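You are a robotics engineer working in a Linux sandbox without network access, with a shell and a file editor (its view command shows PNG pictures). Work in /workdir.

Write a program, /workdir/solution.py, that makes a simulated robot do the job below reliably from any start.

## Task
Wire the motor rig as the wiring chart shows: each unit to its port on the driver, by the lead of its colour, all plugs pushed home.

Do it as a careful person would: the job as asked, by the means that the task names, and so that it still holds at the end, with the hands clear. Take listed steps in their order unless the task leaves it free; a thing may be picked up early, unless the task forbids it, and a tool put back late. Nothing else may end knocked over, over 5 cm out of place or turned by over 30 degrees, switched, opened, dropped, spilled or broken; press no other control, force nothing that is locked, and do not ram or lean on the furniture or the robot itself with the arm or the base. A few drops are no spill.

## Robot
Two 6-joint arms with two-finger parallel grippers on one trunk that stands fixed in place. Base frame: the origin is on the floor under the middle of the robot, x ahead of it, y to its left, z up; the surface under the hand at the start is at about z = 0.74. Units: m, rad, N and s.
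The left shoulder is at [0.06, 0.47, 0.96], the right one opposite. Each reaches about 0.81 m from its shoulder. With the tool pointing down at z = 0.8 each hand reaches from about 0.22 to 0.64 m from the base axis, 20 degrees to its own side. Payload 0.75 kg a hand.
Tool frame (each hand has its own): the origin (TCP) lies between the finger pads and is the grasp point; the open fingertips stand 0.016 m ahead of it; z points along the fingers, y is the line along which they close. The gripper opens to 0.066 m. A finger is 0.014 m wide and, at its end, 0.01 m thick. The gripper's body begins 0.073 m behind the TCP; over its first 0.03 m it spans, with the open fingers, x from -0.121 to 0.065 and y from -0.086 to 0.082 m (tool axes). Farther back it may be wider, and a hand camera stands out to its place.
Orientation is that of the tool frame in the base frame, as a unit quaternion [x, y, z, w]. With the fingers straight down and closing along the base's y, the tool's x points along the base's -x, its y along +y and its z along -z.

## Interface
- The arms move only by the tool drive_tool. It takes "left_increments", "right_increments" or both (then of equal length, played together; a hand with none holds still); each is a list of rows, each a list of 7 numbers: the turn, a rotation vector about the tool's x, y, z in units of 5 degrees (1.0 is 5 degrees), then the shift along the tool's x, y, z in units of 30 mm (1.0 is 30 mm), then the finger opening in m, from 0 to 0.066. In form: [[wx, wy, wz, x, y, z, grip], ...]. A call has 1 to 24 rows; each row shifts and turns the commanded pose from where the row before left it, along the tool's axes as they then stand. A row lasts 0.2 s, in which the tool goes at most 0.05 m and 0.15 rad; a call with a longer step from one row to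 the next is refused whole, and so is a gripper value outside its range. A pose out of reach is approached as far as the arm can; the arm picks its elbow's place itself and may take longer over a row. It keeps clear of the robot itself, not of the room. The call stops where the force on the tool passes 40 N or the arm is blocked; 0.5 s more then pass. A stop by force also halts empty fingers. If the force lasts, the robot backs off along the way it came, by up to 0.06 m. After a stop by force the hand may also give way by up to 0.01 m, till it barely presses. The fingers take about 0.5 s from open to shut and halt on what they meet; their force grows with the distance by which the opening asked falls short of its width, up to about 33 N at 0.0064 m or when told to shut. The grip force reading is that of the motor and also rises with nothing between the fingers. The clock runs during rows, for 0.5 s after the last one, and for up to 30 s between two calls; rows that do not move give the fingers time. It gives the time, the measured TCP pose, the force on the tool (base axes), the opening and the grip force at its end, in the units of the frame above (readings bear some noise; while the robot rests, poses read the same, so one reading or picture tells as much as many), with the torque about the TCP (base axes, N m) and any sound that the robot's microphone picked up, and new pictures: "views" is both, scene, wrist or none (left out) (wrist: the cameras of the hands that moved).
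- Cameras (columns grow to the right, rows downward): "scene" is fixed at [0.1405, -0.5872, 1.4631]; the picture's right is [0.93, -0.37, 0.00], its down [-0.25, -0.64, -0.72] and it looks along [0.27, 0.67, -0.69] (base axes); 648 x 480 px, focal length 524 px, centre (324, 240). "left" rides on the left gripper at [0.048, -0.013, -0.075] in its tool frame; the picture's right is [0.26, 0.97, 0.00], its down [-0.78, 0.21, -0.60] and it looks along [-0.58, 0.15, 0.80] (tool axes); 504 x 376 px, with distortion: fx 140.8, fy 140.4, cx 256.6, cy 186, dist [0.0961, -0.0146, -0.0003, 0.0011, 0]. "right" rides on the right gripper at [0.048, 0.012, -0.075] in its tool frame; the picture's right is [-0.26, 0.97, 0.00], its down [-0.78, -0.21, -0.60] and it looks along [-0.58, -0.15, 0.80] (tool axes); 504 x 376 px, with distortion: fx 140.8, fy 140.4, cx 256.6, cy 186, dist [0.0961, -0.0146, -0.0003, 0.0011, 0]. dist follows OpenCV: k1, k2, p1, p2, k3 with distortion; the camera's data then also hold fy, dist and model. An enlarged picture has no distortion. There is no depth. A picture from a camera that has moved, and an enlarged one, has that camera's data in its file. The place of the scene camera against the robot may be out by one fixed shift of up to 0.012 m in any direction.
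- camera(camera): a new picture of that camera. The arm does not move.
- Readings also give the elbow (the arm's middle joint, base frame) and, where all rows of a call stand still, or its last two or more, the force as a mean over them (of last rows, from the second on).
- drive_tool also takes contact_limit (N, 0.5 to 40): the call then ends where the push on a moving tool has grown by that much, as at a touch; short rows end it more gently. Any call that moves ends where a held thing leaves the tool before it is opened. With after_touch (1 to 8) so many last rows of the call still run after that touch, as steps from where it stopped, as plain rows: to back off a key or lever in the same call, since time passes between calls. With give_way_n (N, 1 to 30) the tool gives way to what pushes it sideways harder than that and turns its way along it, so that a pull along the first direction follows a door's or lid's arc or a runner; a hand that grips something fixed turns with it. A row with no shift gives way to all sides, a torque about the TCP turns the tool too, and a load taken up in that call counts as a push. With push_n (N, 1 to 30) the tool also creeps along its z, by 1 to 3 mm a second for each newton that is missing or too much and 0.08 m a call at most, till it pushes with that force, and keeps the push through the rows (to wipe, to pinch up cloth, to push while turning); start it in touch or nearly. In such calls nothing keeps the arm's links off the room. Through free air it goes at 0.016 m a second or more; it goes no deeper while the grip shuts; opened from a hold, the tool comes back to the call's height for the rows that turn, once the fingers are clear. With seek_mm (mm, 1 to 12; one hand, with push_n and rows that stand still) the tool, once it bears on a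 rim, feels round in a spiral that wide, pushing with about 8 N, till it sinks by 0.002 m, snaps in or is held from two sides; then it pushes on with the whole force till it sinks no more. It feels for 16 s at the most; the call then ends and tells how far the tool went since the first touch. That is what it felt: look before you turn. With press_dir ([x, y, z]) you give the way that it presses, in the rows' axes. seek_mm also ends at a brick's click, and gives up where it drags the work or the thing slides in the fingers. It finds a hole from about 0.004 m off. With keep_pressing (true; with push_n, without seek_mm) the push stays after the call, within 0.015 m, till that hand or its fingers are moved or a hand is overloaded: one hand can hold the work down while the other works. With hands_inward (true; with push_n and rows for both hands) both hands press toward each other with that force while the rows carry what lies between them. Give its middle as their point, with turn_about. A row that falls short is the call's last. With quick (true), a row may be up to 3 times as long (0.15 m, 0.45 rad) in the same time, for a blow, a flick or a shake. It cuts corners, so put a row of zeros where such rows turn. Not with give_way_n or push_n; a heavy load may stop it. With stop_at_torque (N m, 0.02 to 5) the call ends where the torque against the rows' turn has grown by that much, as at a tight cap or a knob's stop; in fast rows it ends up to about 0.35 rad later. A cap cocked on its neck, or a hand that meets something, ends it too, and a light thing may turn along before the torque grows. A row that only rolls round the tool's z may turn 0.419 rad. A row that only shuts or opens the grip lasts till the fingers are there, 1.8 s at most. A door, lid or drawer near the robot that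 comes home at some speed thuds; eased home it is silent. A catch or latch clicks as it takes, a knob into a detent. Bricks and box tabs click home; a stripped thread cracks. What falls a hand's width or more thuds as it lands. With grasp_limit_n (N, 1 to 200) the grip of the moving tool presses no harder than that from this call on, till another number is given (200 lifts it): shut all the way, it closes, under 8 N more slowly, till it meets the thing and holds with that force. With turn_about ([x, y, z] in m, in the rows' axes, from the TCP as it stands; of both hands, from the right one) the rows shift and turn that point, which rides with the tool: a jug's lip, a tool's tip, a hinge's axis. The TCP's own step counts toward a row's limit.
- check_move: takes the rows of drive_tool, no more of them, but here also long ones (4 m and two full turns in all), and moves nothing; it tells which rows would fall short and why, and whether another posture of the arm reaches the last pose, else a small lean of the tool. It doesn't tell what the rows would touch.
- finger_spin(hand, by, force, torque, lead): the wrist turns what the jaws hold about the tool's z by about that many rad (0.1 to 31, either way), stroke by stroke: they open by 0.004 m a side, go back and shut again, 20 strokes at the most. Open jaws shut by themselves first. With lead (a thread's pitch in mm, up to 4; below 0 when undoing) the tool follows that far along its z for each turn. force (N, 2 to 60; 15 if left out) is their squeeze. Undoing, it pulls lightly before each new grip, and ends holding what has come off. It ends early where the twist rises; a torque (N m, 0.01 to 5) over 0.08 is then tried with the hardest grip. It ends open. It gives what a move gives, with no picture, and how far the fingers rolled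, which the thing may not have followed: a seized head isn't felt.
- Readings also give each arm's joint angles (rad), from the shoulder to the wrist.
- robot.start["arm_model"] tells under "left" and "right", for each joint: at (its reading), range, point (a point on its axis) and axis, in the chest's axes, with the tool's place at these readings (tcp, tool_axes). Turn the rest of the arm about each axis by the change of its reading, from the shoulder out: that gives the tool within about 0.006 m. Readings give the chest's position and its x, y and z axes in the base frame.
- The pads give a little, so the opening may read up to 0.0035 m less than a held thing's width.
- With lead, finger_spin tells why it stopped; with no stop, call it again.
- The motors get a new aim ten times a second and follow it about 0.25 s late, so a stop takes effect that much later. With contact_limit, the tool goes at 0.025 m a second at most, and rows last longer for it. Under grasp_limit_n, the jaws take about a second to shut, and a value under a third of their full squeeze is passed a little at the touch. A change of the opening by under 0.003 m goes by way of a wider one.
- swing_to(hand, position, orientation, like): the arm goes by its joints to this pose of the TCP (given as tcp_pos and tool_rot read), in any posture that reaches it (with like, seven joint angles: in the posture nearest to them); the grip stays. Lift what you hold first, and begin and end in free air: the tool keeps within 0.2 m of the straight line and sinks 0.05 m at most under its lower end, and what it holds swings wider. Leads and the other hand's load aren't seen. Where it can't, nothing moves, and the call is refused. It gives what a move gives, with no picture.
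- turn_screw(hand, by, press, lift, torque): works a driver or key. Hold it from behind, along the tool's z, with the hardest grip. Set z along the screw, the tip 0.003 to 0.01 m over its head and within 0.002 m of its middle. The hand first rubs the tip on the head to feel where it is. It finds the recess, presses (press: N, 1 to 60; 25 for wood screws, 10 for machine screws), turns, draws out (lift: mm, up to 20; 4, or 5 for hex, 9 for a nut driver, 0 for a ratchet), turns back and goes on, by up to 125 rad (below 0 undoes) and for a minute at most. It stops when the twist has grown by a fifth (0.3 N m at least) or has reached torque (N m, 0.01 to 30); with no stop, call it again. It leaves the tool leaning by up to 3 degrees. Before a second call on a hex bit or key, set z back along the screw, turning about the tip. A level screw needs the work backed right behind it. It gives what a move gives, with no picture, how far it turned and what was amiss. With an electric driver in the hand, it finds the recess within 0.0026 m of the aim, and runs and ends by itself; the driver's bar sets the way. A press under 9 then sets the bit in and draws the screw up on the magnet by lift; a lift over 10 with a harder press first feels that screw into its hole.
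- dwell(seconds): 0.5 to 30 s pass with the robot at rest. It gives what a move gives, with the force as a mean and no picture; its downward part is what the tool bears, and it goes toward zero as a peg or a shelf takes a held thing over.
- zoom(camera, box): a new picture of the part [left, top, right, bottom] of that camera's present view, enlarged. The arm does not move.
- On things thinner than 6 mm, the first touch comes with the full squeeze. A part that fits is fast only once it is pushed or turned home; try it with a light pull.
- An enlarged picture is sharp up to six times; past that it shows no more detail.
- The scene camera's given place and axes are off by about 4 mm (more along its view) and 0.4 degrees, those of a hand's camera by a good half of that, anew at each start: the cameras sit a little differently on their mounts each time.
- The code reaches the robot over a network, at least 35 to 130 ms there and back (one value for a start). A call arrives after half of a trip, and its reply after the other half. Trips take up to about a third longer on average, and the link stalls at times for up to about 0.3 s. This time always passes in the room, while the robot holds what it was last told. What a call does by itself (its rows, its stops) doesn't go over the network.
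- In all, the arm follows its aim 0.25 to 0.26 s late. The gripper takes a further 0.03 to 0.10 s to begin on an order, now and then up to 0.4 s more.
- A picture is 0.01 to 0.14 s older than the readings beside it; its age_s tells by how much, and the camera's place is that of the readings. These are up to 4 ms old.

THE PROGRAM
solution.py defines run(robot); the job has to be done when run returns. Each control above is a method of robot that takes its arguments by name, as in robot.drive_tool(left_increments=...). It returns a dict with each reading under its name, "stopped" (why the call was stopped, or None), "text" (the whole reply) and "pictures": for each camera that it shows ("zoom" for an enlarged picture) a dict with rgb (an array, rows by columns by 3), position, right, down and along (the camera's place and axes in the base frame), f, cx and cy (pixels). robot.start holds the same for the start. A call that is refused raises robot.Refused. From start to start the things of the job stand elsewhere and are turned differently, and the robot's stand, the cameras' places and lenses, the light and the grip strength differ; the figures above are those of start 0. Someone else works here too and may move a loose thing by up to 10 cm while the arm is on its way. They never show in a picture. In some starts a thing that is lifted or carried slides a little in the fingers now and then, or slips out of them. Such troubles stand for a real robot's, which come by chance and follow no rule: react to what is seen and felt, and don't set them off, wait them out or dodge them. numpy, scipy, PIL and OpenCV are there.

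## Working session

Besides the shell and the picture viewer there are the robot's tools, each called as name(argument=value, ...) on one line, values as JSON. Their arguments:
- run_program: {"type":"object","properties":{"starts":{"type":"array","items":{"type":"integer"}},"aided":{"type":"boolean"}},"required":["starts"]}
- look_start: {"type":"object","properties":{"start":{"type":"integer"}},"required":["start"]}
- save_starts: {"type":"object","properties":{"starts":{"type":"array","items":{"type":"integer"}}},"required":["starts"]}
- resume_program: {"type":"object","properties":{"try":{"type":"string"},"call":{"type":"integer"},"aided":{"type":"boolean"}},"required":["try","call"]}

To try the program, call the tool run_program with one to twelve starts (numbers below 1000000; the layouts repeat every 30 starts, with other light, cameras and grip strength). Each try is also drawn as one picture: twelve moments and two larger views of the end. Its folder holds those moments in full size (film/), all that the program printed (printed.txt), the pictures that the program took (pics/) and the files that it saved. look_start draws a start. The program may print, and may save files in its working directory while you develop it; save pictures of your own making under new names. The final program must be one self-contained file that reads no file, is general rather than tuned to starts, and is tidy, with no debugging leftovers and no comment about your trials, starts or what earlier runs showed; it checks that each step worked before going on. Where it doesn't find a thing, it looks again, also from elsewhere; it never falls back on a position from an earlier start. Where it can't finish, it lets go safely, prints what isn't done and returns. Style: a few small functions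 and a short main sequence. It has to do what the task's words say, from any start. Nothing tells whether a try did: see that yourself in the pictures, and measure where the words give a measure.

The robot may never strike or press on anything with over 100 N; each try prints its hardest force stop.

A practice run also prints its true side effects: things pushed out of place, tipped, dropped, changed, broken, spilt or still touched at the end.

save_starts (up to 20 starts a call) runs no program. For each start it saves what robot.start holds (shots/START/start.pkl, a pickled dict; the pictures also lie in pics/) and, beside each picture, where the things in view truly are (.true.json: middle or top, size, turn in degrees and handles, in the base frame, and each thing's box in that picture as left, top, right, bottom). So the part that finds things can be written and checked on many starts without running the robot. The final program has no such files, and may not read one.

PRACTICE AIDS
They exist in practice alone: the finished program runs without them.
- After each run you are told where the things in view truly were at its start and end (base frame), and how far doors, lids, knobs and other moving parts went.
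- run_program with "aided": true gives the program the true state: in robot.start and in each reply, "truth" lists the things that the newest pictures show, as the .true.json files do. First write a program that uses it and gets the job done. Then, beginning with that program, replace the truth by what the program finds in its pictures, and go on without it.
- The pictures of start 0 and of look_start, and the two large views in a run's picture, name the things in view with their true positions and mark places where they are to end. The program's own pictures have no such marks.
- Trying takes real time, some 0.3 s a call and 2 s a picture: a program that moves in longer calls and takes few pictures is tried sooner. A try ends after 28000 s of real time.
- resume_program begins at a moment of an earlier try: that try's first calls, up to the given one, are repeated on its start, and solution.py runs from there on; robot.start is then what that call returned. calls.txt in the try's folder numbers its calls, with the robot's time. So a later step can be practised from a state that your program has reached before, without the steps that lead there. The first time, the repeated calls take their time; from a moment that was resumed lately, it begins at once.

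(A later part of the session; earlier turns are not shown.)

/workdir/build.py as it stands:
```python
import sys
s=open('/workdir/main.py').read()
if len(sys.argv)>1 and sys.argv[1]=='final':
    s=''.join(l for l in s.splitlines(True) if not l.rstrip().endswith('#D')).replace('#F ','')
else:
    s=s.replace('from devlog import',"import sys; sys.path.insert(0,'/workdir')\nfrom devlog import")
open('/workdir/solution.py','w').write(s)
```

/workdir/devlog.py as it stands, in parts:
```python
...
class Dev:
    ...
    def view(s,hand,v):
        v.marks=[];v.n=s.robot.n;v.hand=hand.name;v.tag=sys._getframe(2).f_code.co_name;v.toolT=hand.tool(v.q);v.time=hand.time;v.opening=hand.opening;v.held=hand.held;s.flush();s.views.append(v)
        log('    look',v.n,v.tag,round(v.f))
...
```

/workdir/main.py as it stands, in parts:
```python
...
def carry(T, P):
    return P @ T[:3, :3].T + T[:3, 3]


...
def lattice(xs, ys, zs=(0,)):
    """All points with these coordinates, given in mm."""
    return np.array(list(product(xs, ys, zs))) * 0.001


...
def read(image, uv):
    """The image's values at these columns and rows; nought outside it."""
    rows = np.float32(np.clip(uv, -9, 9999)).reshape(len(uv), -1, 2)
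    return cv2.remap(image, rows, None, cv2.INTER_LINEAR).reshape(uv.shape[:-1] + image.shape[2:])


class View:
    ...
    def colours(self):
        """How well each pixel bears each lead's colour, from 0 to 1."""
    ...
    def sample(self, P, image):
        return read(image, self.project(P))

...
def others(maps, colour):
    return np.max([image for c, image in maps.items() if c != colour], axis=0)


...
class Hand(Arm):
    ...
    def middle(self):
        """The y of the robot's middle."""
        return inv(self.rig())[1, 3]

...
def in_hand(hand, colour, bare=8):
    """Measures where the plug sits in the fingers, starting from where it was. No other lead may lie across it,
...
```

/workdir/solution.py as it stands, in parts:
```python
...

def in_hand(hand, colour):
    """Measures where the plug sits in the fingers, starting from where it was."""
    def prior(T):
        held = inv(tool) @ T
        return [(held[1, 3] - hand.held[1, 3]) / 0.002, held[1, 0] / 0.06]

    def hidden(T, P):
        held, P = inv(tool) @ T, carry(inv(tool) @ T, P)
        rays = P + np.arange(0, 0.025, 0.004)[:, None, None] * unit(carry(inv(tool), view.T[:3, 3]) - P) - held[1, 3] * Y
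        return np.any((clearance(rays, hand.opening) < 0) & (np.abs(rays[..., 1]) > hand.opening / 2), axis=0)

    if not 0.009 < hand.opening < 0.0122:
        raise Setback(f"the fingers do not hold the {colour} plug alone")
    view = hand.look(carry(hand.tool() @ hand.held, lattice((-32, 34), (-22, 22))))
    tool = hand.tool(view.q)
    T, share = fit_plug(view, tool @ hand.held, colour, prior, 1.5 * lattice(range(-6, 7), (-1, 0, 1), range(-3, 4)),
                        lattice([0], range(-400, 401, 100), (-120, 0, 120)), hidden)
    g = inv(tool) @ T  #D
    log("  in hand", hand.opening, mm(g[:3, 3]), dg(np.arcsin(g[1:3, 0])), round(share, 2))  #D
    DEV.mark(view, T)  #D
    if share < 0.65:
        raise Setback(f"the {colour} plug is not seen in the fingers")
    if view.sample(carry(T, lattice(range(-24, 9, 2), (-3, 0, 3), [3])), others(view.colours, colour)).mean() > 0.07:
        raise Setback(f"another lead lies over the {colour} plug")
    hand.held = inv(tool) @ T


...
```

```bash
cd /workdir && sed -n 860,1346p main.py
```

```text
# ---------------------------------------------------------------- handling plugs

def in_hand(hand, colour, bare=8):
    """Measures where the plug sits in the fingers, starting from where it was. No other lead may lie across it,
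    up to so many mm before its middle."""
    def prior(T):
        held = inv(tool) @ T
        return [(held[1, 3] - hand.held[1, 3]) / 0.002, held[1, 0] / 0.06]

    def hidden(T, P):
        held, P = inv(tool) @ T, carry(inv(tool) @ T, P)
        rays = P + np.arange(0, 0.025, 0.004)[:, None, None] * unit(carry(inv(tool), view.T[:3, 3]) - P) - held[1, 3] * Y
        return np.any((clearance(rays, hand.opening) < 0) & (np.abs(rays[..., 1]) > hand.opening / 2), axis=0)

    if not 0.009 < hand.opening < 0.0122:
        raise Setback(f"the fingers do not hold the {colour} plug alone")
    view = hand.look(carry(hand.tool() @ hand.held, lattice((-32, 34), (-22, 22))))
    tool = hand.tool(view.q)
    T, share = fit_plug(view, tool @ hand.held, colour, prior, 1.5 * lattice(range(-6, 7), (-1, 0, 1), range(-3, 4)),
                        lattice([0], range(-400, 401, 100), (-120, 0, 120)), hidden)
    g = inv(tool) @ T  #D
    log("  in hand", hand.opening, mm(g[:3, 3]), dg(np.arcsin(g[1:3, 0])), round(share, 2))  #D
    DEV.mark(view, T)  #D
    if share < 0.65:
        raise Setback(f"the {colour} plug is not seen in the fingers")
    strays = others({c: image for c, image in view.colours.items() if c != "white" or bare < 12}, colour)
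    if view.sample(carry(T, lattice(range(-24, bare + 1, 2), (-3, 0, 3), [3])), strays).sum() > 3.5:
        raise Setback(f"another lead lies over the {colour} plug")
    hand.held = inv(tool) @ T


def take(hand, T, squeeze=200):
    """Moves the open hand along its fingers to T and shuts it there, without bearing on the bench."""
    def short():
        return hand.tool()[2, 3] - T[2, 3]

    hand.move(backed(T, 0.026), 0.015)
    hand.move(backed(T, 0.012), 0.008)
    hand.move(T, 0.006, touching=True)
    if 0.0012 < short() < 0.006:
        hand.move(shifted(T, -0.002 * Z), 0.006, touching=True)
    if short() > 0.006:
        raise Setback("something is under the fingers")
    if short() > 0.0008:
        hand.relax()
    hand.fingers(0, squeeze)
    log("  shut", hand.opening, mm(short()), hand.force)  #D


def let_go(hand):
    hand.held = None
    hand.fingers(AJAR)
    hand.move(shifted(hand.tool(), [-0.008, 0, 0.045]), 0.012, rest=2)


def pick(hand, plug, T):
    """Takes a plug off the bench. If the grip is not clean, it goes back where it was."""
    take(hand, T)
    hand.held = gripped(hand.tool(), plug.pose)
    hand.move(backed(T, 0.03), 0.012, rest=2)
    try:
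        in_hand(hand, plug.colour)
    except Setback:
        hand.held = None
        hand.move(shifted(T, 0.002 * Z), 0.012, touching=True)
        raise
    hand.move(backed(T, 0.09), 0.02, rest=0)


def pull(hand, T, end):
    """Draws a plug over the bench by its cord, in a grip too light to pull another plug from its socket."""
    take(hand, T, 4)
    hand.move(shifted(T, 0.016 * Z), 0.01, rest=0)
    hand.move(shifted(end, 0.016 * Z), 0.012, rest=0)
    hand.move(shifted(end, 0.005 * Z), 0.01, touching=True)
    log("  pulled", hand.opening)  #D
    let_go(hand)


def laying(grip, spot):
    """The tool's pose that lays the plug in the fingers down at this spot."""
    tilt = np.arctan(grip[2, 0] / -grip[0, 0])
    kept = np.clip(tilt, -30 * DEG, 36 * DEG)
    R = leaning(kept, heading(spot) + np.pi * (grip[0, 0] > 0))
    T = pose(R, spot[:3, 3] - R @ grip[:3, 3] + (0.001 + 0.02 * abs(np.sin(tilt - kept))) * Z)
    T[2, 3] = max(T[2, 3], 0.001 + 0.016 * np.cos(kept))
    return T


def put_down(hand, T):
    hand.rise(0.09)
    hand.go(shifted(T, 0.07 * Z))
    hand.move(shifted(T, 0.012 * Z), 0.02)
    hand.move(T, 0.006, touching=True)
    let_go(hand)


def look_at_face(hand, name):
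    """Corrects the arm's model by the marks on both sides of a socket."""
    for side in (1, -1):
        hand.register(hand.look(SOCKETS[name] + lattice([0], (-25 * side, 115 * side), (-38, 30))))


def pin_error(hand, name):
    """Where the pin's tip is, from the socket's mouth."""
    return carry(hand.tool() @ hand.held, TIP) - SOCKETS[name]


def line_up(hand, colour, name, roll):
    """Brings the pin to just before the socket, always from behind so that the joints' friction stays the same."""
    for attempt in range(3):
        for gap in (0.024, 0.016, 0.011, 0.007, 0.0035):
            hand.move(holding(hand.held, seat(name) - (PIN + gap) * X, 0, roll), 0.012)
            if gap == 0.016:
                in_hand(hand, colour)
        log("  lined up", name, mm(pin_error(hand, name)))  #D
        if norm(pin_error(hand, name)[1:]) < 0.0013 + 0.0005 * attempt:
            return
    raise Setback(f"the pin does not come to rest before socket {name}")


def push_home(hand, name, roll):
    """Pushes the plug along its axis, harder by steps, till its shoulder meets the face. Tells if the pin went in."""
    depth = pin_error(hand, name)[0]
    for force in (2, 6, 10, 13, 16, 19, 22):
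        hand.move(holding(hand.held, seat(name) + min(depth + 0.004 - PIN, 0.002) * X, 0, roll), 0.002, touching=True, push=force)
        before, depth = depth, pin_error(hand, name)[0]
        log("  push", force, mm(pin_error(hand, name)), hand.force)  #D
        if depth - before < 0.0005 and (depth > PIN - 0.0015 and force > 12 or depth < 0.0025 and force > 9):
            break
    hand.relax()
    return depth > 0.004


def insert(hand, colour, name):
    """Carries the plug to a socket, pushes it home and lets go."""
    for _ in range(3):
        roll = roll_for(hand, hand.held, name)
        if roll is None:
            break
        hand.go(holding(hand.held, seat(name) + [-0.025, 0, 0.05], 0, roll), 0.005)
        look_at_face(hand, name)
        in_hand(hand, colour)
        line_up(hand, colour, name, roll)
        if push_home(hand, name, roll):
            return let_go(hand)
        hand.move(holding(hand.held, seat(name) - (PIN + 0.015) * X, 0, roll), 0.005, touching=True)
        in_hand(hand, colour)
    raise Setback(f"the {colour} plug does not go into socket {name}")


def standing_out(hand, colour, name):
    """Looks at a socket. Gives how far its plug is from home, or None if none is seen there."""
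    def prior(T):
        return np.r_[(carry(T, SHOULDER * X) - SOCKETS[name])[1:] / 0.0001, T[1:3, 0] / 0.02]

    view = hand.look(seat(name) + lattice((-40, 25), (-30, 30)))
    T, share = fit_plug(view, pose(p=seat(name)), colour, prior, lattice(range(-10, 2), (-1, 0, 1)), lattice([0], [0]))
    hue = view.sample(carry(T, lattice(range(-10, 11, 2), (-3, 0, 3))), view.colours[colour]).mean()
    log("  seated", colour, name, desc(T), round(share, 2), round(hue, 2))  #D
    DEV.mark(view, T)  #D
    return seat(name)[0] - T[0, 3] if share + 0.5 * hue > 0.8 else None


def make_sure(hand, colour, name):
    """Looks at a socket from close by, and pushes again on a plug that stands out. Tells if it is home."""
    roll = roll_for(hand, USUAL_GRIP, name)
    for _ in range(3):
        look_at_face(hand, name)
        out = standing_out(hand, colour, name)
        if out is None or out < 0.0007 or roll is None:
            break
        plug = pose(p=seat(name) - out * X)
        try:
            take(hand, holding(USUAL_GRIP, plug[:3, 3], 0, roll))
            hand.held = gripped(hand.tool(), plug)
            in_hand(hand, colour)
            push_home(hand, name, roll)
        finally:
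            let_go(hand)
    return out is not None


# ---------------------------------------------------------------- the job

class Job:
    """What is wanted, what is done and what has been tried."""

    def __init__(self, hands, chart):
        self.hands, self.wanted, self.wired, self.bench = hands, chart, [], Bench()
        self.tried, self.sweeps, self.idle = [], 0, 0

    def open_sockets(self, colour):
        return [name for name, c in self.wanted.items() if c == colour and name not in self.wired]

    def use(self, hand):
        for other in self.hands:
            if other is not hand:
                other.park()
        hand.rise()

    def nearer(self, y):
        return self.hands[int(y < self.hands[0].middle())]

    def note(self, view):
        self.bench.note(view, {colour: len(self.open_sockets(colour)) for colour in TINTS}, self.wired)

    def survey(self, hand, y, x=-0.18, z=0.19, tilt=20):
        """Looks down on the stretch of the bench around y, from as near to it as the hand gets."""
        self.use(hand)
        hand.grip = WIDE
        y = hand.middle() + hand.side * np.clip((y - hand.middle()) * hand.side, -0.04, 0.3)
        poses = [pose(leaning((tilt + more) * DEG), [x, y, z]) for more in (0, -8, 8, -16, 16)]
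        hand.go(max(poses, key=lambda T: hand.posture(T) is not None), 0.02)
        view = hand.look(y * Y + np.r_[lattice([1000 * x - 90], (-140, 140)), lattice([0], (-170, 170), [70])])
        hand.register(view)
        view.wood = hand.wood = bench_colour(view)
        self.note(view)

    def sweep(self):
        """Looks over the whole bench, each time from other places."""
        aside, *place = ((0, -0.18, 0.19, 20), (0.04, -0.09, 0.15, 8), (-0.04, -0.17, 0.14, 32))[self.sweeps % 3]
        self.sweeps += 1
        for y in np.array([0.28, 0.1, -0.1, -0.28]) + aside:
            self.survey(self.nearer(y), y, *place)

    def span(self, colour):
        return sorted(SOCKETS[name][1] for name, c in self.wanted.items() if c == colour)

    def draping(self, colour, plug):
        """How much the lead of this colour, once wired, will be in the way of a plug: by lying over it,
        or by hooking into its lead, which is worst where the two end up far apart."""
        (a, b), (c, d), t = self.span(colour), self.span(plug.colour), np.linspace(0, 1, 25)
        cord = np.c_[np.interp(t, [0, 0.1, 0.5, 0.9, 1], [-0.02, -0.05, -0.16, -0.05, -0.02]), np.interp(t, [0.1, 0.9], [a, b])]
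        over = np.exp(-(norm(cord - plug.pose[:2, 3], axis=1) / 0.03) ** 2) * np.clip(2.6 + 13 * cord[:, 0], 0.6, 2)
        return over.max() + (a - 0.05 < plug.pose[1, 3] < b + 0.05) * max(c - b, a - d, 0) / 0.03

    def turn_cost(self, colour):
        """What speaks against wiring this lead next: the plugs it will cover, less its own that others would."""
        if len(self.open_sockets(colour)) == 1:
            return -10
        rest = [c for c in TINTS if c != colour and self.open_sockets(c)]
        harm = sum(self.draping(colour, plug) for c in rest for plug in self.bench.loose[c])
        return np.clip(harm - sum(self.draping(c, plug) for c in rest for plug in self.bench.loose[colour]), -5, 5)

    def has_slack(self, colour, place, length=0):
        """Whether a point of a lead, so far from its free plug, may go to this place."""
        return all(norm(place - SOCKETS[name]) + length < SLACK for name in self.wired if self.wanted[name] == colour)

    def direct(self, plug, twists=(0, -20, 20)):
        """The ways to take a plug straight to a socket. A first plug had best go far from its twin, and not across it."""
        names = self.open_sockets(plug.colour)
        twins = [other.pose[1, 3] for other in self.bench.loose[plug.colour] if other is not plug]
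        for hand in self.hands:
            for cost, T, grip in grasps(hand, plug.pose, self.wired, (25, 31, 19), twists):
                for name in names:
                    roll, y = roll_for(hand, grip, name), SOCKETS[name][1]
                    if roll is not None:
                        upset = sum(1.5 * ((plug.pose[1, 3] - twin) * (y - twin) < 0) + max(2 - 10 * abs(y - twin), 0) for twin in twins)
                        yield Way(cost + upset + 6 * abs(roll) + hand.strain(holding(grip, seat(name))), hand, plug, plug.pose, T, name)

    def spot_cost(self, colour, spot):
        """What speaks against leaving a plug at this spot."""
        return np.mean([self.bench.crowding(shifted(spot, d * Y), colour, own=False) for d in (-0.007, 0.007)]) + abs(heading(spot))

    def handy(self, colour, spot):
        """Whether a plug that is left at about this spot can be wired from there."""
        margins = (shifted(nudge(spot, np.r_[0, 0, 0, 0, 0, s * 0.25]), 0.01 * X) for s in (1, -1))
        return all(any(self.direct(Plug(colour, 1, T), [0])) for T in margins)

    def free_spot(self, hand, grip, colour, y):
        """The tool's pose that lays a plug at a clear spot near y from which a hand can wire it, or None."""
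        spots = [pose(turn(yaw * DEG * Z), place) for place in lattice(range(-190, -99, 30), range(-280, 281, 20), [6])
                 for yaw in (0, -25, 25) if self.has_slack(colour, place, 0.03)]
        for spot in sorted(spots, key=lambda spot: self.spot_cost(colour, spot) + 4 * abs(spot[1, 3] - y)):
            T = laying(grip, spot)
            if risk(T, self.wired) == 0 and hand.reaches(T) and self.handy(colour, spot):
                return T

    def relays(self, plug):
        """The ways to take a plug only to lay it down at a better spot."""
        for hand in self.hands:
            found = sorted(grasps(hand, plug.pose, self.wired, (25, 12, 0), (0, -30, 30, 150, 180, 210)), key=lambda g: g[0])
            for cost, T, grip in found[:2]:
                if self.free_spot(hand, grip, plug.colour, plug.pose[1, 3]) is not None:
                    yield Way(cost, hand, plug, plug.pose, T)

    def pulls(self, plug, cord, again):
        """The ways to draw a plug out by one of these pieces of its cord."""
        holds = [(cost + self.bench.crowding(point, plug.colour, 0.013) + 15 * length, hand, point, T, length)
                 for length, point in cord for hand in self.hands
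                 for cost, T, _ in grasps(hand, point, self.wired, (8,), (0, 180))]
        for cost, hand, point, T, length in sorted(holds, key=lambda hold: hold[0] + again(hold[1], hold[3]))[:4]:
            ends = []
            for place in point[:3, 3] * [0, 1, 1] + lattice(range(-250, -129, 20), range(-120, 121, 20)):
                way, (dx, dy, _) = place - point[:3, 3], plug.pose[:3, 3] - place
                drawn = way @ point[:3, 0] < 0.3 * norm(way) and np.hypot(dx, dy) > length + 0.035
                if drawn and self.has_slack(plug.colour, place, length - 0.07):
                    end = pose(turn(np.arctan2(dy, dx) * Z), place)
                    spot = end @ pose(p=length * X)
                    more = self.spot_cost(plug.colour, spot) / 2 + 8 * norm(way) + 100 * max(spot[0, 3] + 0.09, 0)
                    ends.append((more, end @ inv(point) @ T))
            for more, end in sorted(ends, key=lambda end: end[0]):
                if norm(offset(T, end)[3:]) < 1.7 and risk(end, self.wired) == 0 and hand.reaches(end):
                    yield Way(cost + more, hand, plug, point, T, None, end)
                    break

    def best_way(self, plug):
        """The cheapest thing to do with a plug, or None."""
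        def again(hand, T):
            """A grip that was tried before counts as dearer, one that the hand is ready for as cheaper."""
            gaps = [offset(T, old) for old in self.tried]
            return sum(2.5 + 2 * (norm(gap[3:]) < 0.08) for gap in gaps if norm(gap[:3]) < 0.015) - 2 * hand.hovers_over(T)

        crowding, ways = self.bench.crowding(plug.pose, plug.colour) + 10 * max(0.5 - plug.sure, 0), []
        kinds = [(crowding, self.direct(plug)), (crowding + 3.5, self.relays(plug)),
                 (3, self.pulls(plug, self.bench.trace(plug), again)), (9, self.pulls(plug, self.bench.pieces(plug), again))]
        for least, kind in sorted(kinds if plug.sure else kinds[3:], key=lambda kind: kind[0]):
            if all(way.cost > least + 1 for way in ways):
                ways += [way._replace(cost=least + way.cost + again(way.hand, way.grasp)) for way in kind]
        return min(ways, key=lambda way: way.cost, default=None)

    def plugs(self, colour):
        """The loose plugs of a colour. One that many sweeps have not shown is taken to be hidden by the rig's face."""
        if self.bench.loose[colour] or self.idle < 3 or not self.open_sockets(colour):
            return self.bench.loose[colour]
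        across = np.average(Bench.places[..., 1], weights=self.bench.own[colour] + 1e-9)
        return [Plug(colour, 0, pose(p=[-0.02, across, PLUG_Z]))]

    def plan(self, colours):
        """The next thing to do with a lead of these colours, or None."""
        least, best = np.inf, None
        for base, colour in sorted((self.turn_cost(colour), colour) for colour in colours):
            for plug in self.plugs(colour):
                way = self.best_way(plug) if base < least else None
                if way and base + way.cost < least:
                    least, best = base + way.cost, way
        DEV.plan(self, best, least, len(colours) > 1)  #D
        return best

    def approach(self, way):
        """Goes to look from close by, till the best way is the one that the hand is ready for. Gives that way."""
        for _ in range(3):
            self.use(way.hand)
            way.hand.grip = opening_for(way.grasp, way.grip_at)
            way.hand.move(backed(way.grasp, 0.085), rest=0)
            way.hand.go(backed(way.grasp, HOVER))
            self.note(way.hand.look(carry(way.grip_at, lattice((-80, 50), (-55, 55)))))
            old, way = way, self.plan([way.plug.colour])
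            if not way or way.hand.hovers_over(way.grasp):
                break
        self.tried.append((way or old).grasp)
        if not way or not way.hand.hovers_over(way.grasp):
            raise Setback(f"the {old.plug.colour} plug is not to be had where it was seen")
        way.hand.grip = opening_for(way.grasp, way.grip_at)
        return way

    def carry_out(self, way):
        hand, colour, self.idle = way.hand, way.plug.colour, 0
        if way.end is not None:
            return pull(hand, way.grasp, way.end)
        pick(hand, way.plug, way.grasp)
        self.bench.loose[colour] = [plug for plug in self.bench.loose[colour] if plug is not way.plug]
        if way.socket:
            insert(hand, colour, way.socket)
            if make_sure(hand, colour, way.socket):
                self.wired.append(way.socket)

    def empty(self, hand, colour):
        """Lays down what the hand holds, at a clear spot if it reaches one."""
        with suppress(Setback):
            if hand.held is not None and hand.opening > 0.002:
                T = self.free_spot(hand, hand.held, colour, hand.tool()[1, 3])
                log("  lay aside", None if T is None else desc(T @ hand.held))  #D
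                if T is not None:
                    put_down(hand, T)
        if hand.grip == 0:
            let_go(hand)

    def step(self):
        """Wires one plug, or brings it to where it can be wired from, and looks at the bench again."""
        way = self.plan(TINTS)
        if not way:
            self.idle += 1
            if self.idle % 4 == 2:
                self.inspect(SOCKETS)
            return self.sweep()
        colour = way.plug.colour
        try:
            way = self.approach(way)
            self.carry_out(way)
        except Setback as setback:
            log("SETBACK", setback)  #D
            print(setback)
        self.empty(way.hand, colour)
        if any(hand.heard_pop for hand in self.hands):
            self.inspect(self.wired)
        places = [plug.pose[1, 3] for plug in self.bench.loose[colour]] + [way.hand.tool()[1, 3]] * (way.socket not in self.wired)
        self.survey(way.hand, np.mean(places or [(way.grasp[1, 3] + way.hand.tool()[1, 3]) / 2]))
        if len(self.bench.loose[colour]) < len(self.open_sockets(colour)):
            self.sweep()

    def inspect(self, names):
        """Looks along the row at these sockets, and from close by at any that is not as it should be."""
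        for group in np.reshape(list(SOCKETS), (4, 3)).tolist():
            y, doubtful = SOCKETS[group[1]][1], []
            if not set(group) & set(names):
                continue
            hand = self.nearer(y)
            self.use(hand)
            hand.grip = WIDE
            hand.go(pose(leaning(42 * DEG), [-0.1, y, 0.125]))
            look_at_face(hand, group[1])
            for name in group:
                out = standing_out(hand, self.wanted[name], name)
                if (out is None or out > 0.001) if name in self.wired else out is not None:
                    doubtful.append(name)
            for name in doubtful:
                hand = self.nearer(SOCKETS[name][1])
                self.use(hand)
                hand.grip = AJAR
                hand.go(shifted(holding(USUAL_GRIP, seat(name)), [-0.01, 0, 0.05]))
                self.wired = [other for other in self.wired if other != name]
                self.wired += [name] * make_sure(hand, self.wanted[name], name)
        for hand in self.hands:
            hand.heard_pop = False


def find_rig(hand):
    """Finds the rig by the word on the driver, then settles the arm's model from nearer."""
    hand.go(pose(leaning(45 * DEG), [-0.15, 0.04 + 0.08 * hand.side, 0.24]), 0.02)
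    view = hand.look(lattice((-110, 110), (-270, 350), [40]))
    score, found = find_driver(view)
    ray = carry(found, DRIVER_WORD) - view.T[:3, 3]
    hand.fix[12:14] += (view.T[:3, 3] + ray * (TOP_Z - view.T[2, 3]) / ray[2] - DRIVER_WORD)[:2]
    view.T = inv(found) @ view.T
    log("rig", hand.name, round(score, 2))  #D
    if not hand.register(view, (0.012, 0.012, 0.005, 0.002), 5):
        return False
    for tilt, x, y, z in ((45, -0.12, 0.07, 0.16), (25, -0.07, 0.12, 0.13)):
        y = hand.middle() + y * hand.side
        hand.go(pose(leaning(tilt * DEG), [x, y, z]))
        for side in (1, -1):
            hand.register(hand.look(y * Y + lattice([0], (-30 * side, 170 * side), (0, 80))))
    log("rig", hand.name, hand.fix[12:].round(4), dg(hand.fix[:6]), mm(hand.fix[6:9]), dg(hand.fix[9:12]))  #D
    return True


CHART = {"BATTERY": "red", "1": "red", "BASE": "yellow", "3": "yellow", "ELBOW": "blue", "2": "blue",
         "WRIST": "orange", "5": "orange", "GRIP": "white", "4": "white", "LAMP": "green", "6": "green"}


def prepare(robot):
    """Finds the rig with both hands, reads the chart and looks over the bench."""
    hands = [Hand(robot, "left"), Hand(robot, "right")]
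    for hand in hands:
        hand.park()
    for hand in hands:
        find_rig(hand)
        hand.park()
    job = Job(hands, CHART)
    job.sweep()
    return job


def run(robot):
    robot = DEV.begin(robot)  #D
    job = DEV.resume(robot) or prepare(robot)  #D
    #F job = prepare(robot)
    for _ in range(40):
        DEV.checkpoint(job)  #D
        try:
            if len(job.wired) < len(job.wanted):
                job.step()
            else:
                job.inspect(SOCKETS)
                if len(job.wired) == len(job.wanted):
                    break
        except Setback as setback:
            log("SETBACK outer", setback)  #D
            print(setback)
    for hand in job.hands:
        hand.park()
    print("not wired:", [name for name in job.wanted if name not in job.wired])
run = DEV.wrap(run)  #D
```

```bash
cd /workdir && python3 - <<'E'
s=open('main.py').read()
s=s.replace('''def in_hand(hand, colour, bare=8):
    """Measures where the plug sits in the fingers, starting from where it was. No other lead may lie across it,
    up to so many mm before its middle."""''','''def in_hand(hand, colour):
    """Measures where the plug sits in the fingers, starting from where it was. No other lead may lie across it."""''')
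s=s.replace('''    strays = others({c: image for c, image in view.colours.items() if c != "white" or bare < 12}, colour)
    if view.sample(carry(T, lattice(range(-24, bare + 1, 2), (-3, 0, 3), [3])), strays).sum() > 3.5:
''','''    if view.sample(carry(T, lattice(range(-24, 9, 2), (-3, 0, 3), [3])), others(view.colours, colour)).mean() > 0.07:
''')
open('main.py','w').write(s)
E
grep -n "bare\|strays" main.py; cat tv.py; python3 t_pl.py 017_start12:350:353 017_start12:623:632 016_start4:465:475 016_start1:371:374 2>&1 | cut -c1-600
```

```text
221:        if name != "1":  # a bare stroke is no sure mark
716:        """The true aim strays from the reckoned one. After a free move, the joints' lag shows how far."""
import sys,pickle,cv2,numpy as np,glob,os
sys.path.insert(0,'/workdir')
import main
def rd(r): return r if '/' in r else sorted(glob.glob(f'/workdir/runs/{r}*'))[-1]
def load(run,want=None):
    run=rd(run);V={}
    D=pickle.load(open(run+'/views.pkl','rb'))
    F=sorted(glob.glob(run+'/pics/*_zoom.png'),key=lambda f:int(os.path.basename(f).split('_')[0]))[-len(D):]
    for d,f in zip(D,F):
        if want is not None and not want(d): continue
        class H:
            wood=d['wood'];opening=d.get('opening',0.066 if d['n']<30 else 0.0105 if d['tag']=='in_hand' else 0.021)
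            eye=lambda q:d['T'];tool=lambda q:d['toolT']
        v=main.View(dict(rgb=cv2.imread(f)[...,::-1].copy(),f=d['f'],cx=d['centre'][0]+.5,cy=d['centre'][1]+.5),H,d['q'])
        v.__dict__.update(d);V[d['n']]=v
    return V
def sheet(ims,cols=3,name='a',scale=1):
    ims=[cv2.resize(i,(int(504*scale),int(376*scale)),interpolation=cv2.INTER_AREA) for i in ims]
    ims+=[np.zeros_like(ims[0])]*(-len(ims)%cols)
    cv2.imwrite(f'/workdir/v/{name}.png',np.vstack([np.hstack(ims[i:i+cols]) for i in range(0,len(ims),cols)])[...,::-1])
def show(v,marks=True):
    im=np.uint8(255*(v.rgb/255)**0.8)
    for T in v.marks if marks else []:
        for prof in(main.BODY,main.RELIEF): cv2.polylines(im,[np.int32(main.outline(v,T,prof,10)[2]*16)],True,(0,255,0),1,cv2.LINE_AA,4)
    im=np.ascontiguousarray(im[::-1,::-1])
    cv2.putText(im,f'{v.n} {v.hand} {v.tag} {v.time}',(3,18),0,0.6,(0,255,255),2);return im
if __name__=='__main__':
    V=load(sys.argv[1],lambda d:eval(sys.argv[2],{},d))
    sheet([show(v) for v in V.values()][:36],int(sys.argv[3]) if len(sys.argv)>3 else 3,scale=float(sys.argv[4]) if len(sys.argv)>4 else 1)
017_start12:350:353 0.6   known r(-125,134,-56|0.90) o(-131,-212,13|0.66) o(-159,-172,12|0.65) b(-50,228,-50|0.93) PLAN 5.2 l red (-125,134,-56) s0.90 c10.4 t8 -> pull(-149,172,-62)(-211,171,-24)
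017_start12:623:632 0.5   known b(-19,327,-60|0.71) PLAN 12.2 l blue (-19,327,-60) s0.71 c8.1 t8 -> pull(-73,263,-36)(-191,322,2)
016_start4:465:475 0.4   known y(-25,-111,157|0.72) PLAN 13.4 r yellow (-25,-111,157) s0.72 c13.3 t8 -> pull(-73,-89,-48)(-151,-110,-0)
016_start1:371:374 2.0   known o(-84,-315,9|0.97) o(-91,-272,9|0.94) b(-94,81,-36|0.44) PLAN 10.0 l blue (-94,81,-36) s0.44 c8.8 t25 -> 2
```

View /workdir/v/a.png

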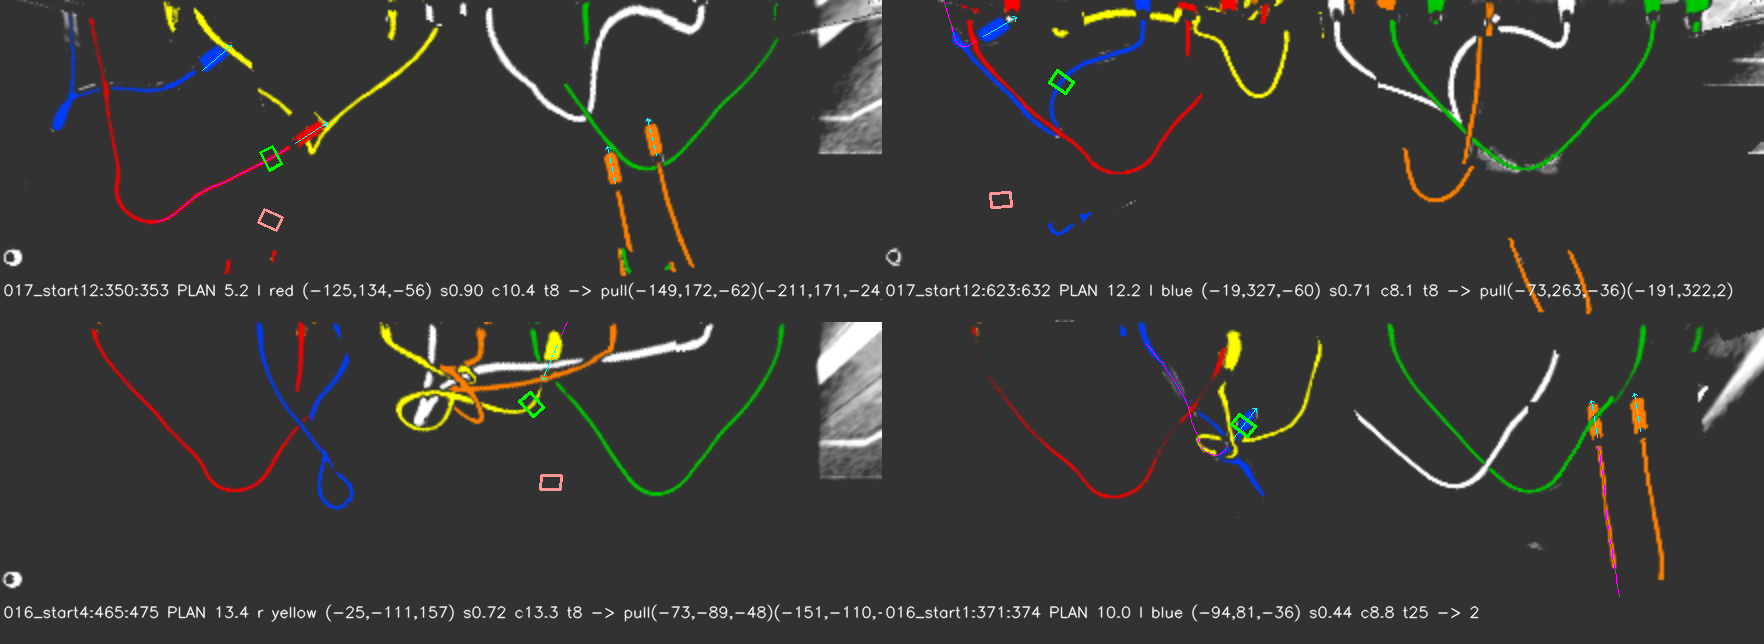

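```bash
cd /workdir && rm -f resume.txt && python3 build.py && cp main.py main_018.py && python3 -c "import solution"
```

```text
(no output)
```

run_program(starts=[6,7,8,9,10,12])

```text
start 6: the program ran to its end; ended at 1033 s after 749 calls; force stops 1, the hardest at 40 N; side effects: none; picture: runs/018_start6/film.png
truly, at the start (base frame, m): red lead middle [0.251, 0.083, 0.743]; red plug middle [0.362, 0.079, 0.746], turned -104.0 degrees; red plug middle [0.351, 0.036, 0.746], turned -104.0 degrees; yellow lead middle [0.318, -0.132, 0.744]; yellow plug middle [0.436, -0.132, 0.746], turned -93.0 degrees; yellow plug middle [0.412, -0.171, 0.746], turned -95.0 degrees; blue lead middle [0.326, 0.203, 0.743]; blue plug middle [0.424, 0.255, 0.746], turned -73.0 degrees; blue plug middle [0.437, 0.213, 0.746], turned -73.0 degrees; orange lead middle [0.329, -0.418, 0.743]; orange plug middle [0.433, -0.38, 0.746], turned -82.0 degrees; orange plug middle [0.44, -0.424, 0.746], turned -82.0 degrees; white lead middle [0.296, -0.082, 0.743]; white plug middle [0.387, -0.018, 0.746], turned -68.0 degrees; white plug middle [0.404, -0.059, 0.746], turned -68.0 degrees; green lead middle [0.307, -0.284, 0.743]
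truly, at the end (base frame, m): red lead middle [0.413, 0.126, 0.765]; red plug middle [0.506, 0.23, 0.786], turned -90.0 degrees; red plug middle [0.506, 0.02, 0.785], turned -90.0 degrees; yellow lead middle [0.416, 0.046, 0.771]; yellow plug middle [0.506, -0.06, 0.785], turned 90.0 degrees; yellow plug middle [0.506, 0.16, 0.786], turned 92.0 degrees; blue lead middle [0.411, 0.037, 0.764]; blue plug middle [0.506, -0.02, 0.785], turned -90.0 degrees; blue plug middle [0.506, 0.09, 0.785], turned -90.0 degrees; orange lead middle [0.402, -0.194, 0.764]; orange plug middle [0.506, -0.14, 0.785], turned -90.0 degrees; orange plug middle [0.506, -0.25, 0.785], turned -90.0 degrees; white lead middle [0.418, -0.21, 0.761]; white plug middle [0.506, -0.1, 0.785], turned -90.0 degrees; white plug middle [0.506, -0.32, 0.785], turned -90.0 degrees; green lead middle [0.417, -0.284, 0.761]
the right arm was stopped
not wired: []
real 2385 setbacks 1

start 7: the program ran to its end; ended at 675 s after 522 calls; force stops 0; side effects: none; picture: runs/018_start7/film.png
truly, at the start (base frame, m): red lead middle [0.218, 0.107, 0.741]; red plug middle [0.327, 0.13, 0.746], turned -89.0 degrees; red plug middle [0.328, 0.086, 0.746], turned -89.0 degrees; yellow lead middle [0.287, -0.013, 0.743]; yellow plug middle [0.397, -0.027, 0.746], turned -109.0 degrees; yellow plug middle [0.383, -0.069, 0.746], turned -109.0 degrees; blue lead middle [0.243, 0.302, 0.742]; blue plug middle [0.353, 0.322, 0.746], turned -91.0 degrees; blue plug middle [0.352, 0.278, 0.746], turned -91.0 degrees; orange lead middle [0.3, -0.318, 0.743]; orange plug middle [0.376, -0.237, 0.746], turned -55.0 degrees; orange plug middle [0.401, -0.273, 0.746], turned -55.0 degrees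; white lead middle [0.346, 0.099, 0.745]; white plug middle [0.451, 0.066, 0.746], turned -121.0 degrees; white plug middle [0.428, 0.028, 0.746], turned -121.0 degrees; green lead middle [0.296, -0.184, 0.743]
truly, at the end (base frame, m): red lead middle [0.413, 0.224, 0.766]; red plug middle [0.506, 0.33, 0.785], turned -89.0 degrees; red plug middle [0.506, 0.12, 0.785], turned -90.0 degrees; yellow lead middle [0.42, 0.159, 0.76]; yellow plug middle [0.506, 0.26, 0.785], turned -89.0 degrees; yellow plug middle [0.505, 0.041, 0.784], turned -93.0 degrees; blue lead middle [0.401, 0.134, 0.765]; blue plug middle [0.506, 0.19, 0.785], turned -90.0 degrees; blue plug middle [0.506, 0.08, 0.785], turned -90.0 degrees; orange lead middle [0.41, -0.097, 0.766]; orange plug middle [0.506, -0.15, 0.785], turned -90.0 degrees; orange plug middle [0.506, -0.04, 0.785], turned -90.0 degrees; white lead middle [0.439, -0.109, 0.768]; white plug middle [0.506, -0.22, 0.785], turned -91.0 degrees; white plug middle [0.506, 0.0, 0.785], turned -90.0 degrees; green lead middle [0.414, -0.185, 0.763]
the white plug is not to be had where it was seen
the right arm was stopped
out of the left arm's reach
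out of the left arm's reach
out of the left arm's reach
out of the left arm's reach
out of the left arm's reach
out of the left arm's reach
out of the left arm's reach
out of the left arm's reach
out of the left arm's reach
out of the left arm's reach
out of the left arm's reach
out of the left arm's reach
out of the left arm's reach
out of the left arm's reach
out of the left arm's reach
out of the left arm's reach
out of the left arm's reach
out of the left arm's reach
out of the left arm's reach
out of the left arm's reach
out of the left arm's reach
out of the left arm's reach
out of the left arm's reach
out of the left arm's reach
not wired: []
real 1605 setbacks 26

start 8: the program ran to its end; ended at 744 s after 561 calls; force stops 0; side effects: none; picture: runs/018_start8/film.png
truly, at the start (base frame, m): red lead middle [0.275, 0.143, 0.743]; red plug middle [0.381, 0.177, 0.746], turned -84.0 degrees; red plug middle [0.386, 0.133, 0.746], turned -84.0 degrees; yellow lead middle [0.343, -0.024, 0.743]; yellow plug middle [0.451, 0.0, 0.746], turned -89.0 degrees; yellow plug middle [0.452, -0.044, 0.746], turned -89.0 degrees; blue lead middle [0.369, 0.39, 0.743]; blue plug middle [0.472, 0.348, 0.746], turned -124.0 degrees; blue plug middle [0.448, 0.311, 0.746], turned -124.0 degrees; orange lead middle [0.316, -0.276, 0.743]; orange plug middle [0.417, -0.23, 0.746], turned -77.0 degrees; orange plug middle [0.427, -0.273, 0.746], turned -77.0 degrees; white lead middle [0.367, 0.093, 0.743]; white plug middle [0.476, 0.108, 0.746], turned -94.0 degrees; white plug middle [0.473, 0.064, 0.746], turned -94.0 degrees; green lead middle [0.273, -0.092, 0.743]
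truly, at the end (base frame, m): red lead middle [0.413, 0.225, 0.766]; red plug middle [0.506, 0.33, 0.785], turned -89.0 degrees; red plug middle [0.506, 0.12, 0.785], turned -89.0 degrees; yellow lead middle [0.425, 0.128, 0.767]; yellow plug middle [0.506, 0.26, 0.785], turned -89.0 degrees; yellow plug middle [0.506, 0.04, 0.785], turned -90.0 degrees; blue lead middle [0.402, 0.136, 0.764]; blue plug middle [0.506, 0.19, 0.785], turned -90.0 degrees; blue plug middle [0.506, 0.08, 0.785], turned -90.0 degrees; orange lead middle [0.402, -0.095, 0.763]; orange plug middle [0.506, -0.04, 0.785], turned -90.0 degrees; orange plug middle [0.506, -0.15, 0.785], turned -90.0 degrees; white lead middle [0.437, -0.083, 0.763]; white plug middle [0.506, 0.0, 0.785], turned -91.0 degrees; white plug middle [0.506, -0.22, 0.785], turned -90.0 degrees; green lead middle [0.414, -0.184, 0.766]
another lead lies over the green plug
not wired: []
real 1797 setbacks 1

start 9: the program ran to its end; ended at 797 s after 607 calls; force stops 0; side effects: none; picture: runs/018_start9/film.png
truly, at the start (base frame, m): red lead middle [0.26, 0.168, 0.743]; red plug middle [0.371, 0.175, 0.746], turned -98.0 degrees; red plug middle [0.365, 0.132, 0.746], turned -98.0 degrees; yellow lead middle [0.299, -0.131, 0.745]; yellow plug middle [0.402, -0.089, 0.746], turned -87.0 degrees; yellow plug middle [0.404, -0.133, 0.746], turned -87.0 degrees; blue lead middle [0.192, 0.28, 0.742]; blue plug middle [0.299, 0.247, 0.746], turned -118.0 degrees; blue plug middle [0.278, 0.209, 0.746], turned -118.0 degrees; orange lead middle [0.234, -0.311, 0.743]; orange plug middle [0.331, -0.257, 0.746], turned -72.0 degrees; orange plug middle [0.345, -0.299, 0.746], turned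 -72.0 degrees; white lead middle [0.279, -0.063, 0.743]; white plug middle [0.351, 0.021, 0.746], turned -52.0 degrees; white plug middle [0.378, -0.014, 0.746], turned -52.0 degrees; green lead middle [0.251, -0.221, 0.743]
truly, at the end (base frame, m): red lead middle [0.364, 0.175, 0.764]; red plug middle [0.456, 0.28, 0.785], turned -90.0 degrees; red plug middle [0.456, 0.07, 0.785], turned -90.0 degrees; yellow lead middle [0.389, 0.068, 0.767]; yellow plug middle [0.456, 0.21, 0.785], turned -89.0 degrees; yellow plug middle [0.456, -0.01, 0.785], turned -90.0 degrees; blue lead middle [0.36, 0.087, 0.765]; blue plug middle [0.456, 0.03, 0.785], turned -90.0 degrees; blue plug middle [0.456, 0.14, 0.785], turned -90.0 degrees; orange lead middle [0.352, -0.145, 0.764]; orange plug middle [0.456, -0.09, 0.785], turned -90.0 degrees; orange plug middle [0.456, -0.2, 0.785], turned -90.0 degrees; white lead middle [0.372, -0.143, 0.766]; white plug middle [0.456, -0.05, 0.785], turned -90.0 degrees; white plug middle [0.456, -0.27, 0.785], turned -91.0 degrees; green lead middle [0.364, -0.234, 0.767]
something is under the fingers
the left hand did not get there
the left hand did not get there
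not wired: []
real 1860 setbacks 3

start 10: the program ran to its end; ended at 1093 s after 882 calls; force stops 0; side effects: none; picture: runs/018_start10/film.png
truly, at the start (base frame, m): red lead middle [0.263, 0.072, 0.743]; red plug middle [0.354, 0.136, 0.746], turned -66.0 degrees; red plug middle [0.372, 0.096, 0.746], turned -66.0 degrees; yellow lead middle [0.361, -0.103, 0.743]; yellow plug middle [0.471, -0.088, 0.746], turned -93.0 degrees; yellow plug middle [0.469, -0.132, 0.746], turned -93.0 degrees; blue lead middle [0.306, 0.327, 0.743]; blue plug middle [0.413, 0.298, 0.746], turned -117.0 degrees; blue plug middle [0.393, 0.259, 0.746], turned -117.0 degrees; orange lead middle [0.367, -0.283, 0.744]; orange plug middle [0.473, -0.319, 0.746], turned -119.0 degrees; orange plug middle [0.449, -0.356, 0.746], turned -116.0 degrees; white lead middle [0.364, 0.046, 0.743]; white plug middle [0.476, 0.064, 0.746], turned -103.0 degrees; white plug middle [0.466, 0.021, 0.746], turned -103.0 degrees; green lead middle [0.356, -0.235, 0.743]
truly, at the end (base frame, m): red lead middle [0.413, 0.174, 0.765]; red plug middle [0.506, 0.28, 0.785], turned -89.0 degrees; red plug middle [0.506, 0.07, 0.785], turned -90.0 degrees; yellow lead middle [0.422, 0.081, 0.765]; yellow plug middle [0.506, -0.01, 0.785], turned -90.0 degrees; yellow plug middle [0.505, 0.209, 0.785], turned -87.0 degrees; blue lead middle [0.41, 0.085, 0.769]; blue plug middle [0.506, 0.03, 0.785], turned -90.0 degrees; blue plug middle [0.506, 0.14, 0.785], turned -90.0 degrees; orange lead middle [0.407, -0.16, 0.759]; orange plug middle [0.506, -0.09, 0.785], turned -90.0 degrees; white lead middle [0.455, -0.18, 0.78]; white plug middle [0.506, -0.27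, 0.784], turned 89.0 degrees; white plug middle [0.506, -0.051, 0.785], turned -88.0 degrees; green lead middle [0.455, -0.218, 0.777]; green plug middle [0.506, -0.13, 0.785], turned 90.0 degrees
the white plug does not go into socket 4
another lead lies over the green plug
out of the right arm's reach
the green plug is not to be had where it was seen
the white plug is not to be had where it was seen
the right arm was stopped
not wired: []
real 2806 setbacks 6

start 12: the program ran to its end; ended at 865 s after 660 calls; force stops 0; side effects: none; picture: runs/018_start12/film.png
truly, at the start (base frame, m): red lead middle [0.293, 0.152, 0.743]; red plug middle [0.403, 0.138, 0.746], turned -109.0 degrees; red plug middle [0.389, 0.096, 0.746], turned -109.0 degrees; yellow lead middle [0.306, -0.145, 0.743]; yellow plug middle [0.406, -0.097, 0.746], turned -76.0 degrees; yellow plug middle [0.417, -0.14, 0.746], turned -76.0 degrees; blue lead middle [0.364, 0.181, 0.743]; blue plug middle [0.463, 0.189, 0.746], turned -76.0 degrees; blue plug middle [0.473, 0.146, 0.746], turned -76.0 degrees; orange lead middle [0.254, -0.237, 0.744]; orange plug middle [0.361, -0.2, 0.746], turned -82.0 degrees; orange plug middle [0.363, -0.245, 0.746], turned -83.0 degrees; white lead middle [0.348, 0.076, 0.743]; white plug middle [0.459, 0.068, 0.746], turned -109.0 degrees; white plug middle [0.445, 0.027, 0.746], turned -109.0 degrees; green lead middle [0.324, -0.239, 0.744]
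truly, at the end (base frame, m): red lead middle [0.412, 0.164, 0.763]; red plug middle [0.503, 0.279, 0.784], turned -86.0 degrees; red plug middle [0.506, 0.07, 0.785], turned -90.0 degrees; yellow lead middle [0.438, 0.105, 0.766]; yellow plug middle [0.506, -0.01, 0.784], turned -91.0 degrees; yellow plug middle [0.505, 0.21, 0.785], turned -89.0 degrees; blue lead middle [0.423, 0.122, 0.763]; blue plug middle [0.506, 0.14, 0.785], turned -90.0 degrees; blue plug middle [0.506, 0.03, 0.785], turned -90.0 degrees; orange lead middle [0.402, -0.145, 0.764]; orange plug middle [0.506, -0.09, 0.785], turned -90.0 degrees; orange plug middle [0.506, -0.2, 0.785], turned -90.0 degrees; white lead middle [0.445, -0.158, 0.771]; white plug middle [0.506, -0.27, 0.785], turned -90.0 degrees; white plug middle [0.506, -0.05, 0.785], turned 90.0 degrees; green lead middle [0.414, -0.233, 0.765]
the fingers do not hold the blue plug alone
not wired: []
real 2233 setbacks 1
```

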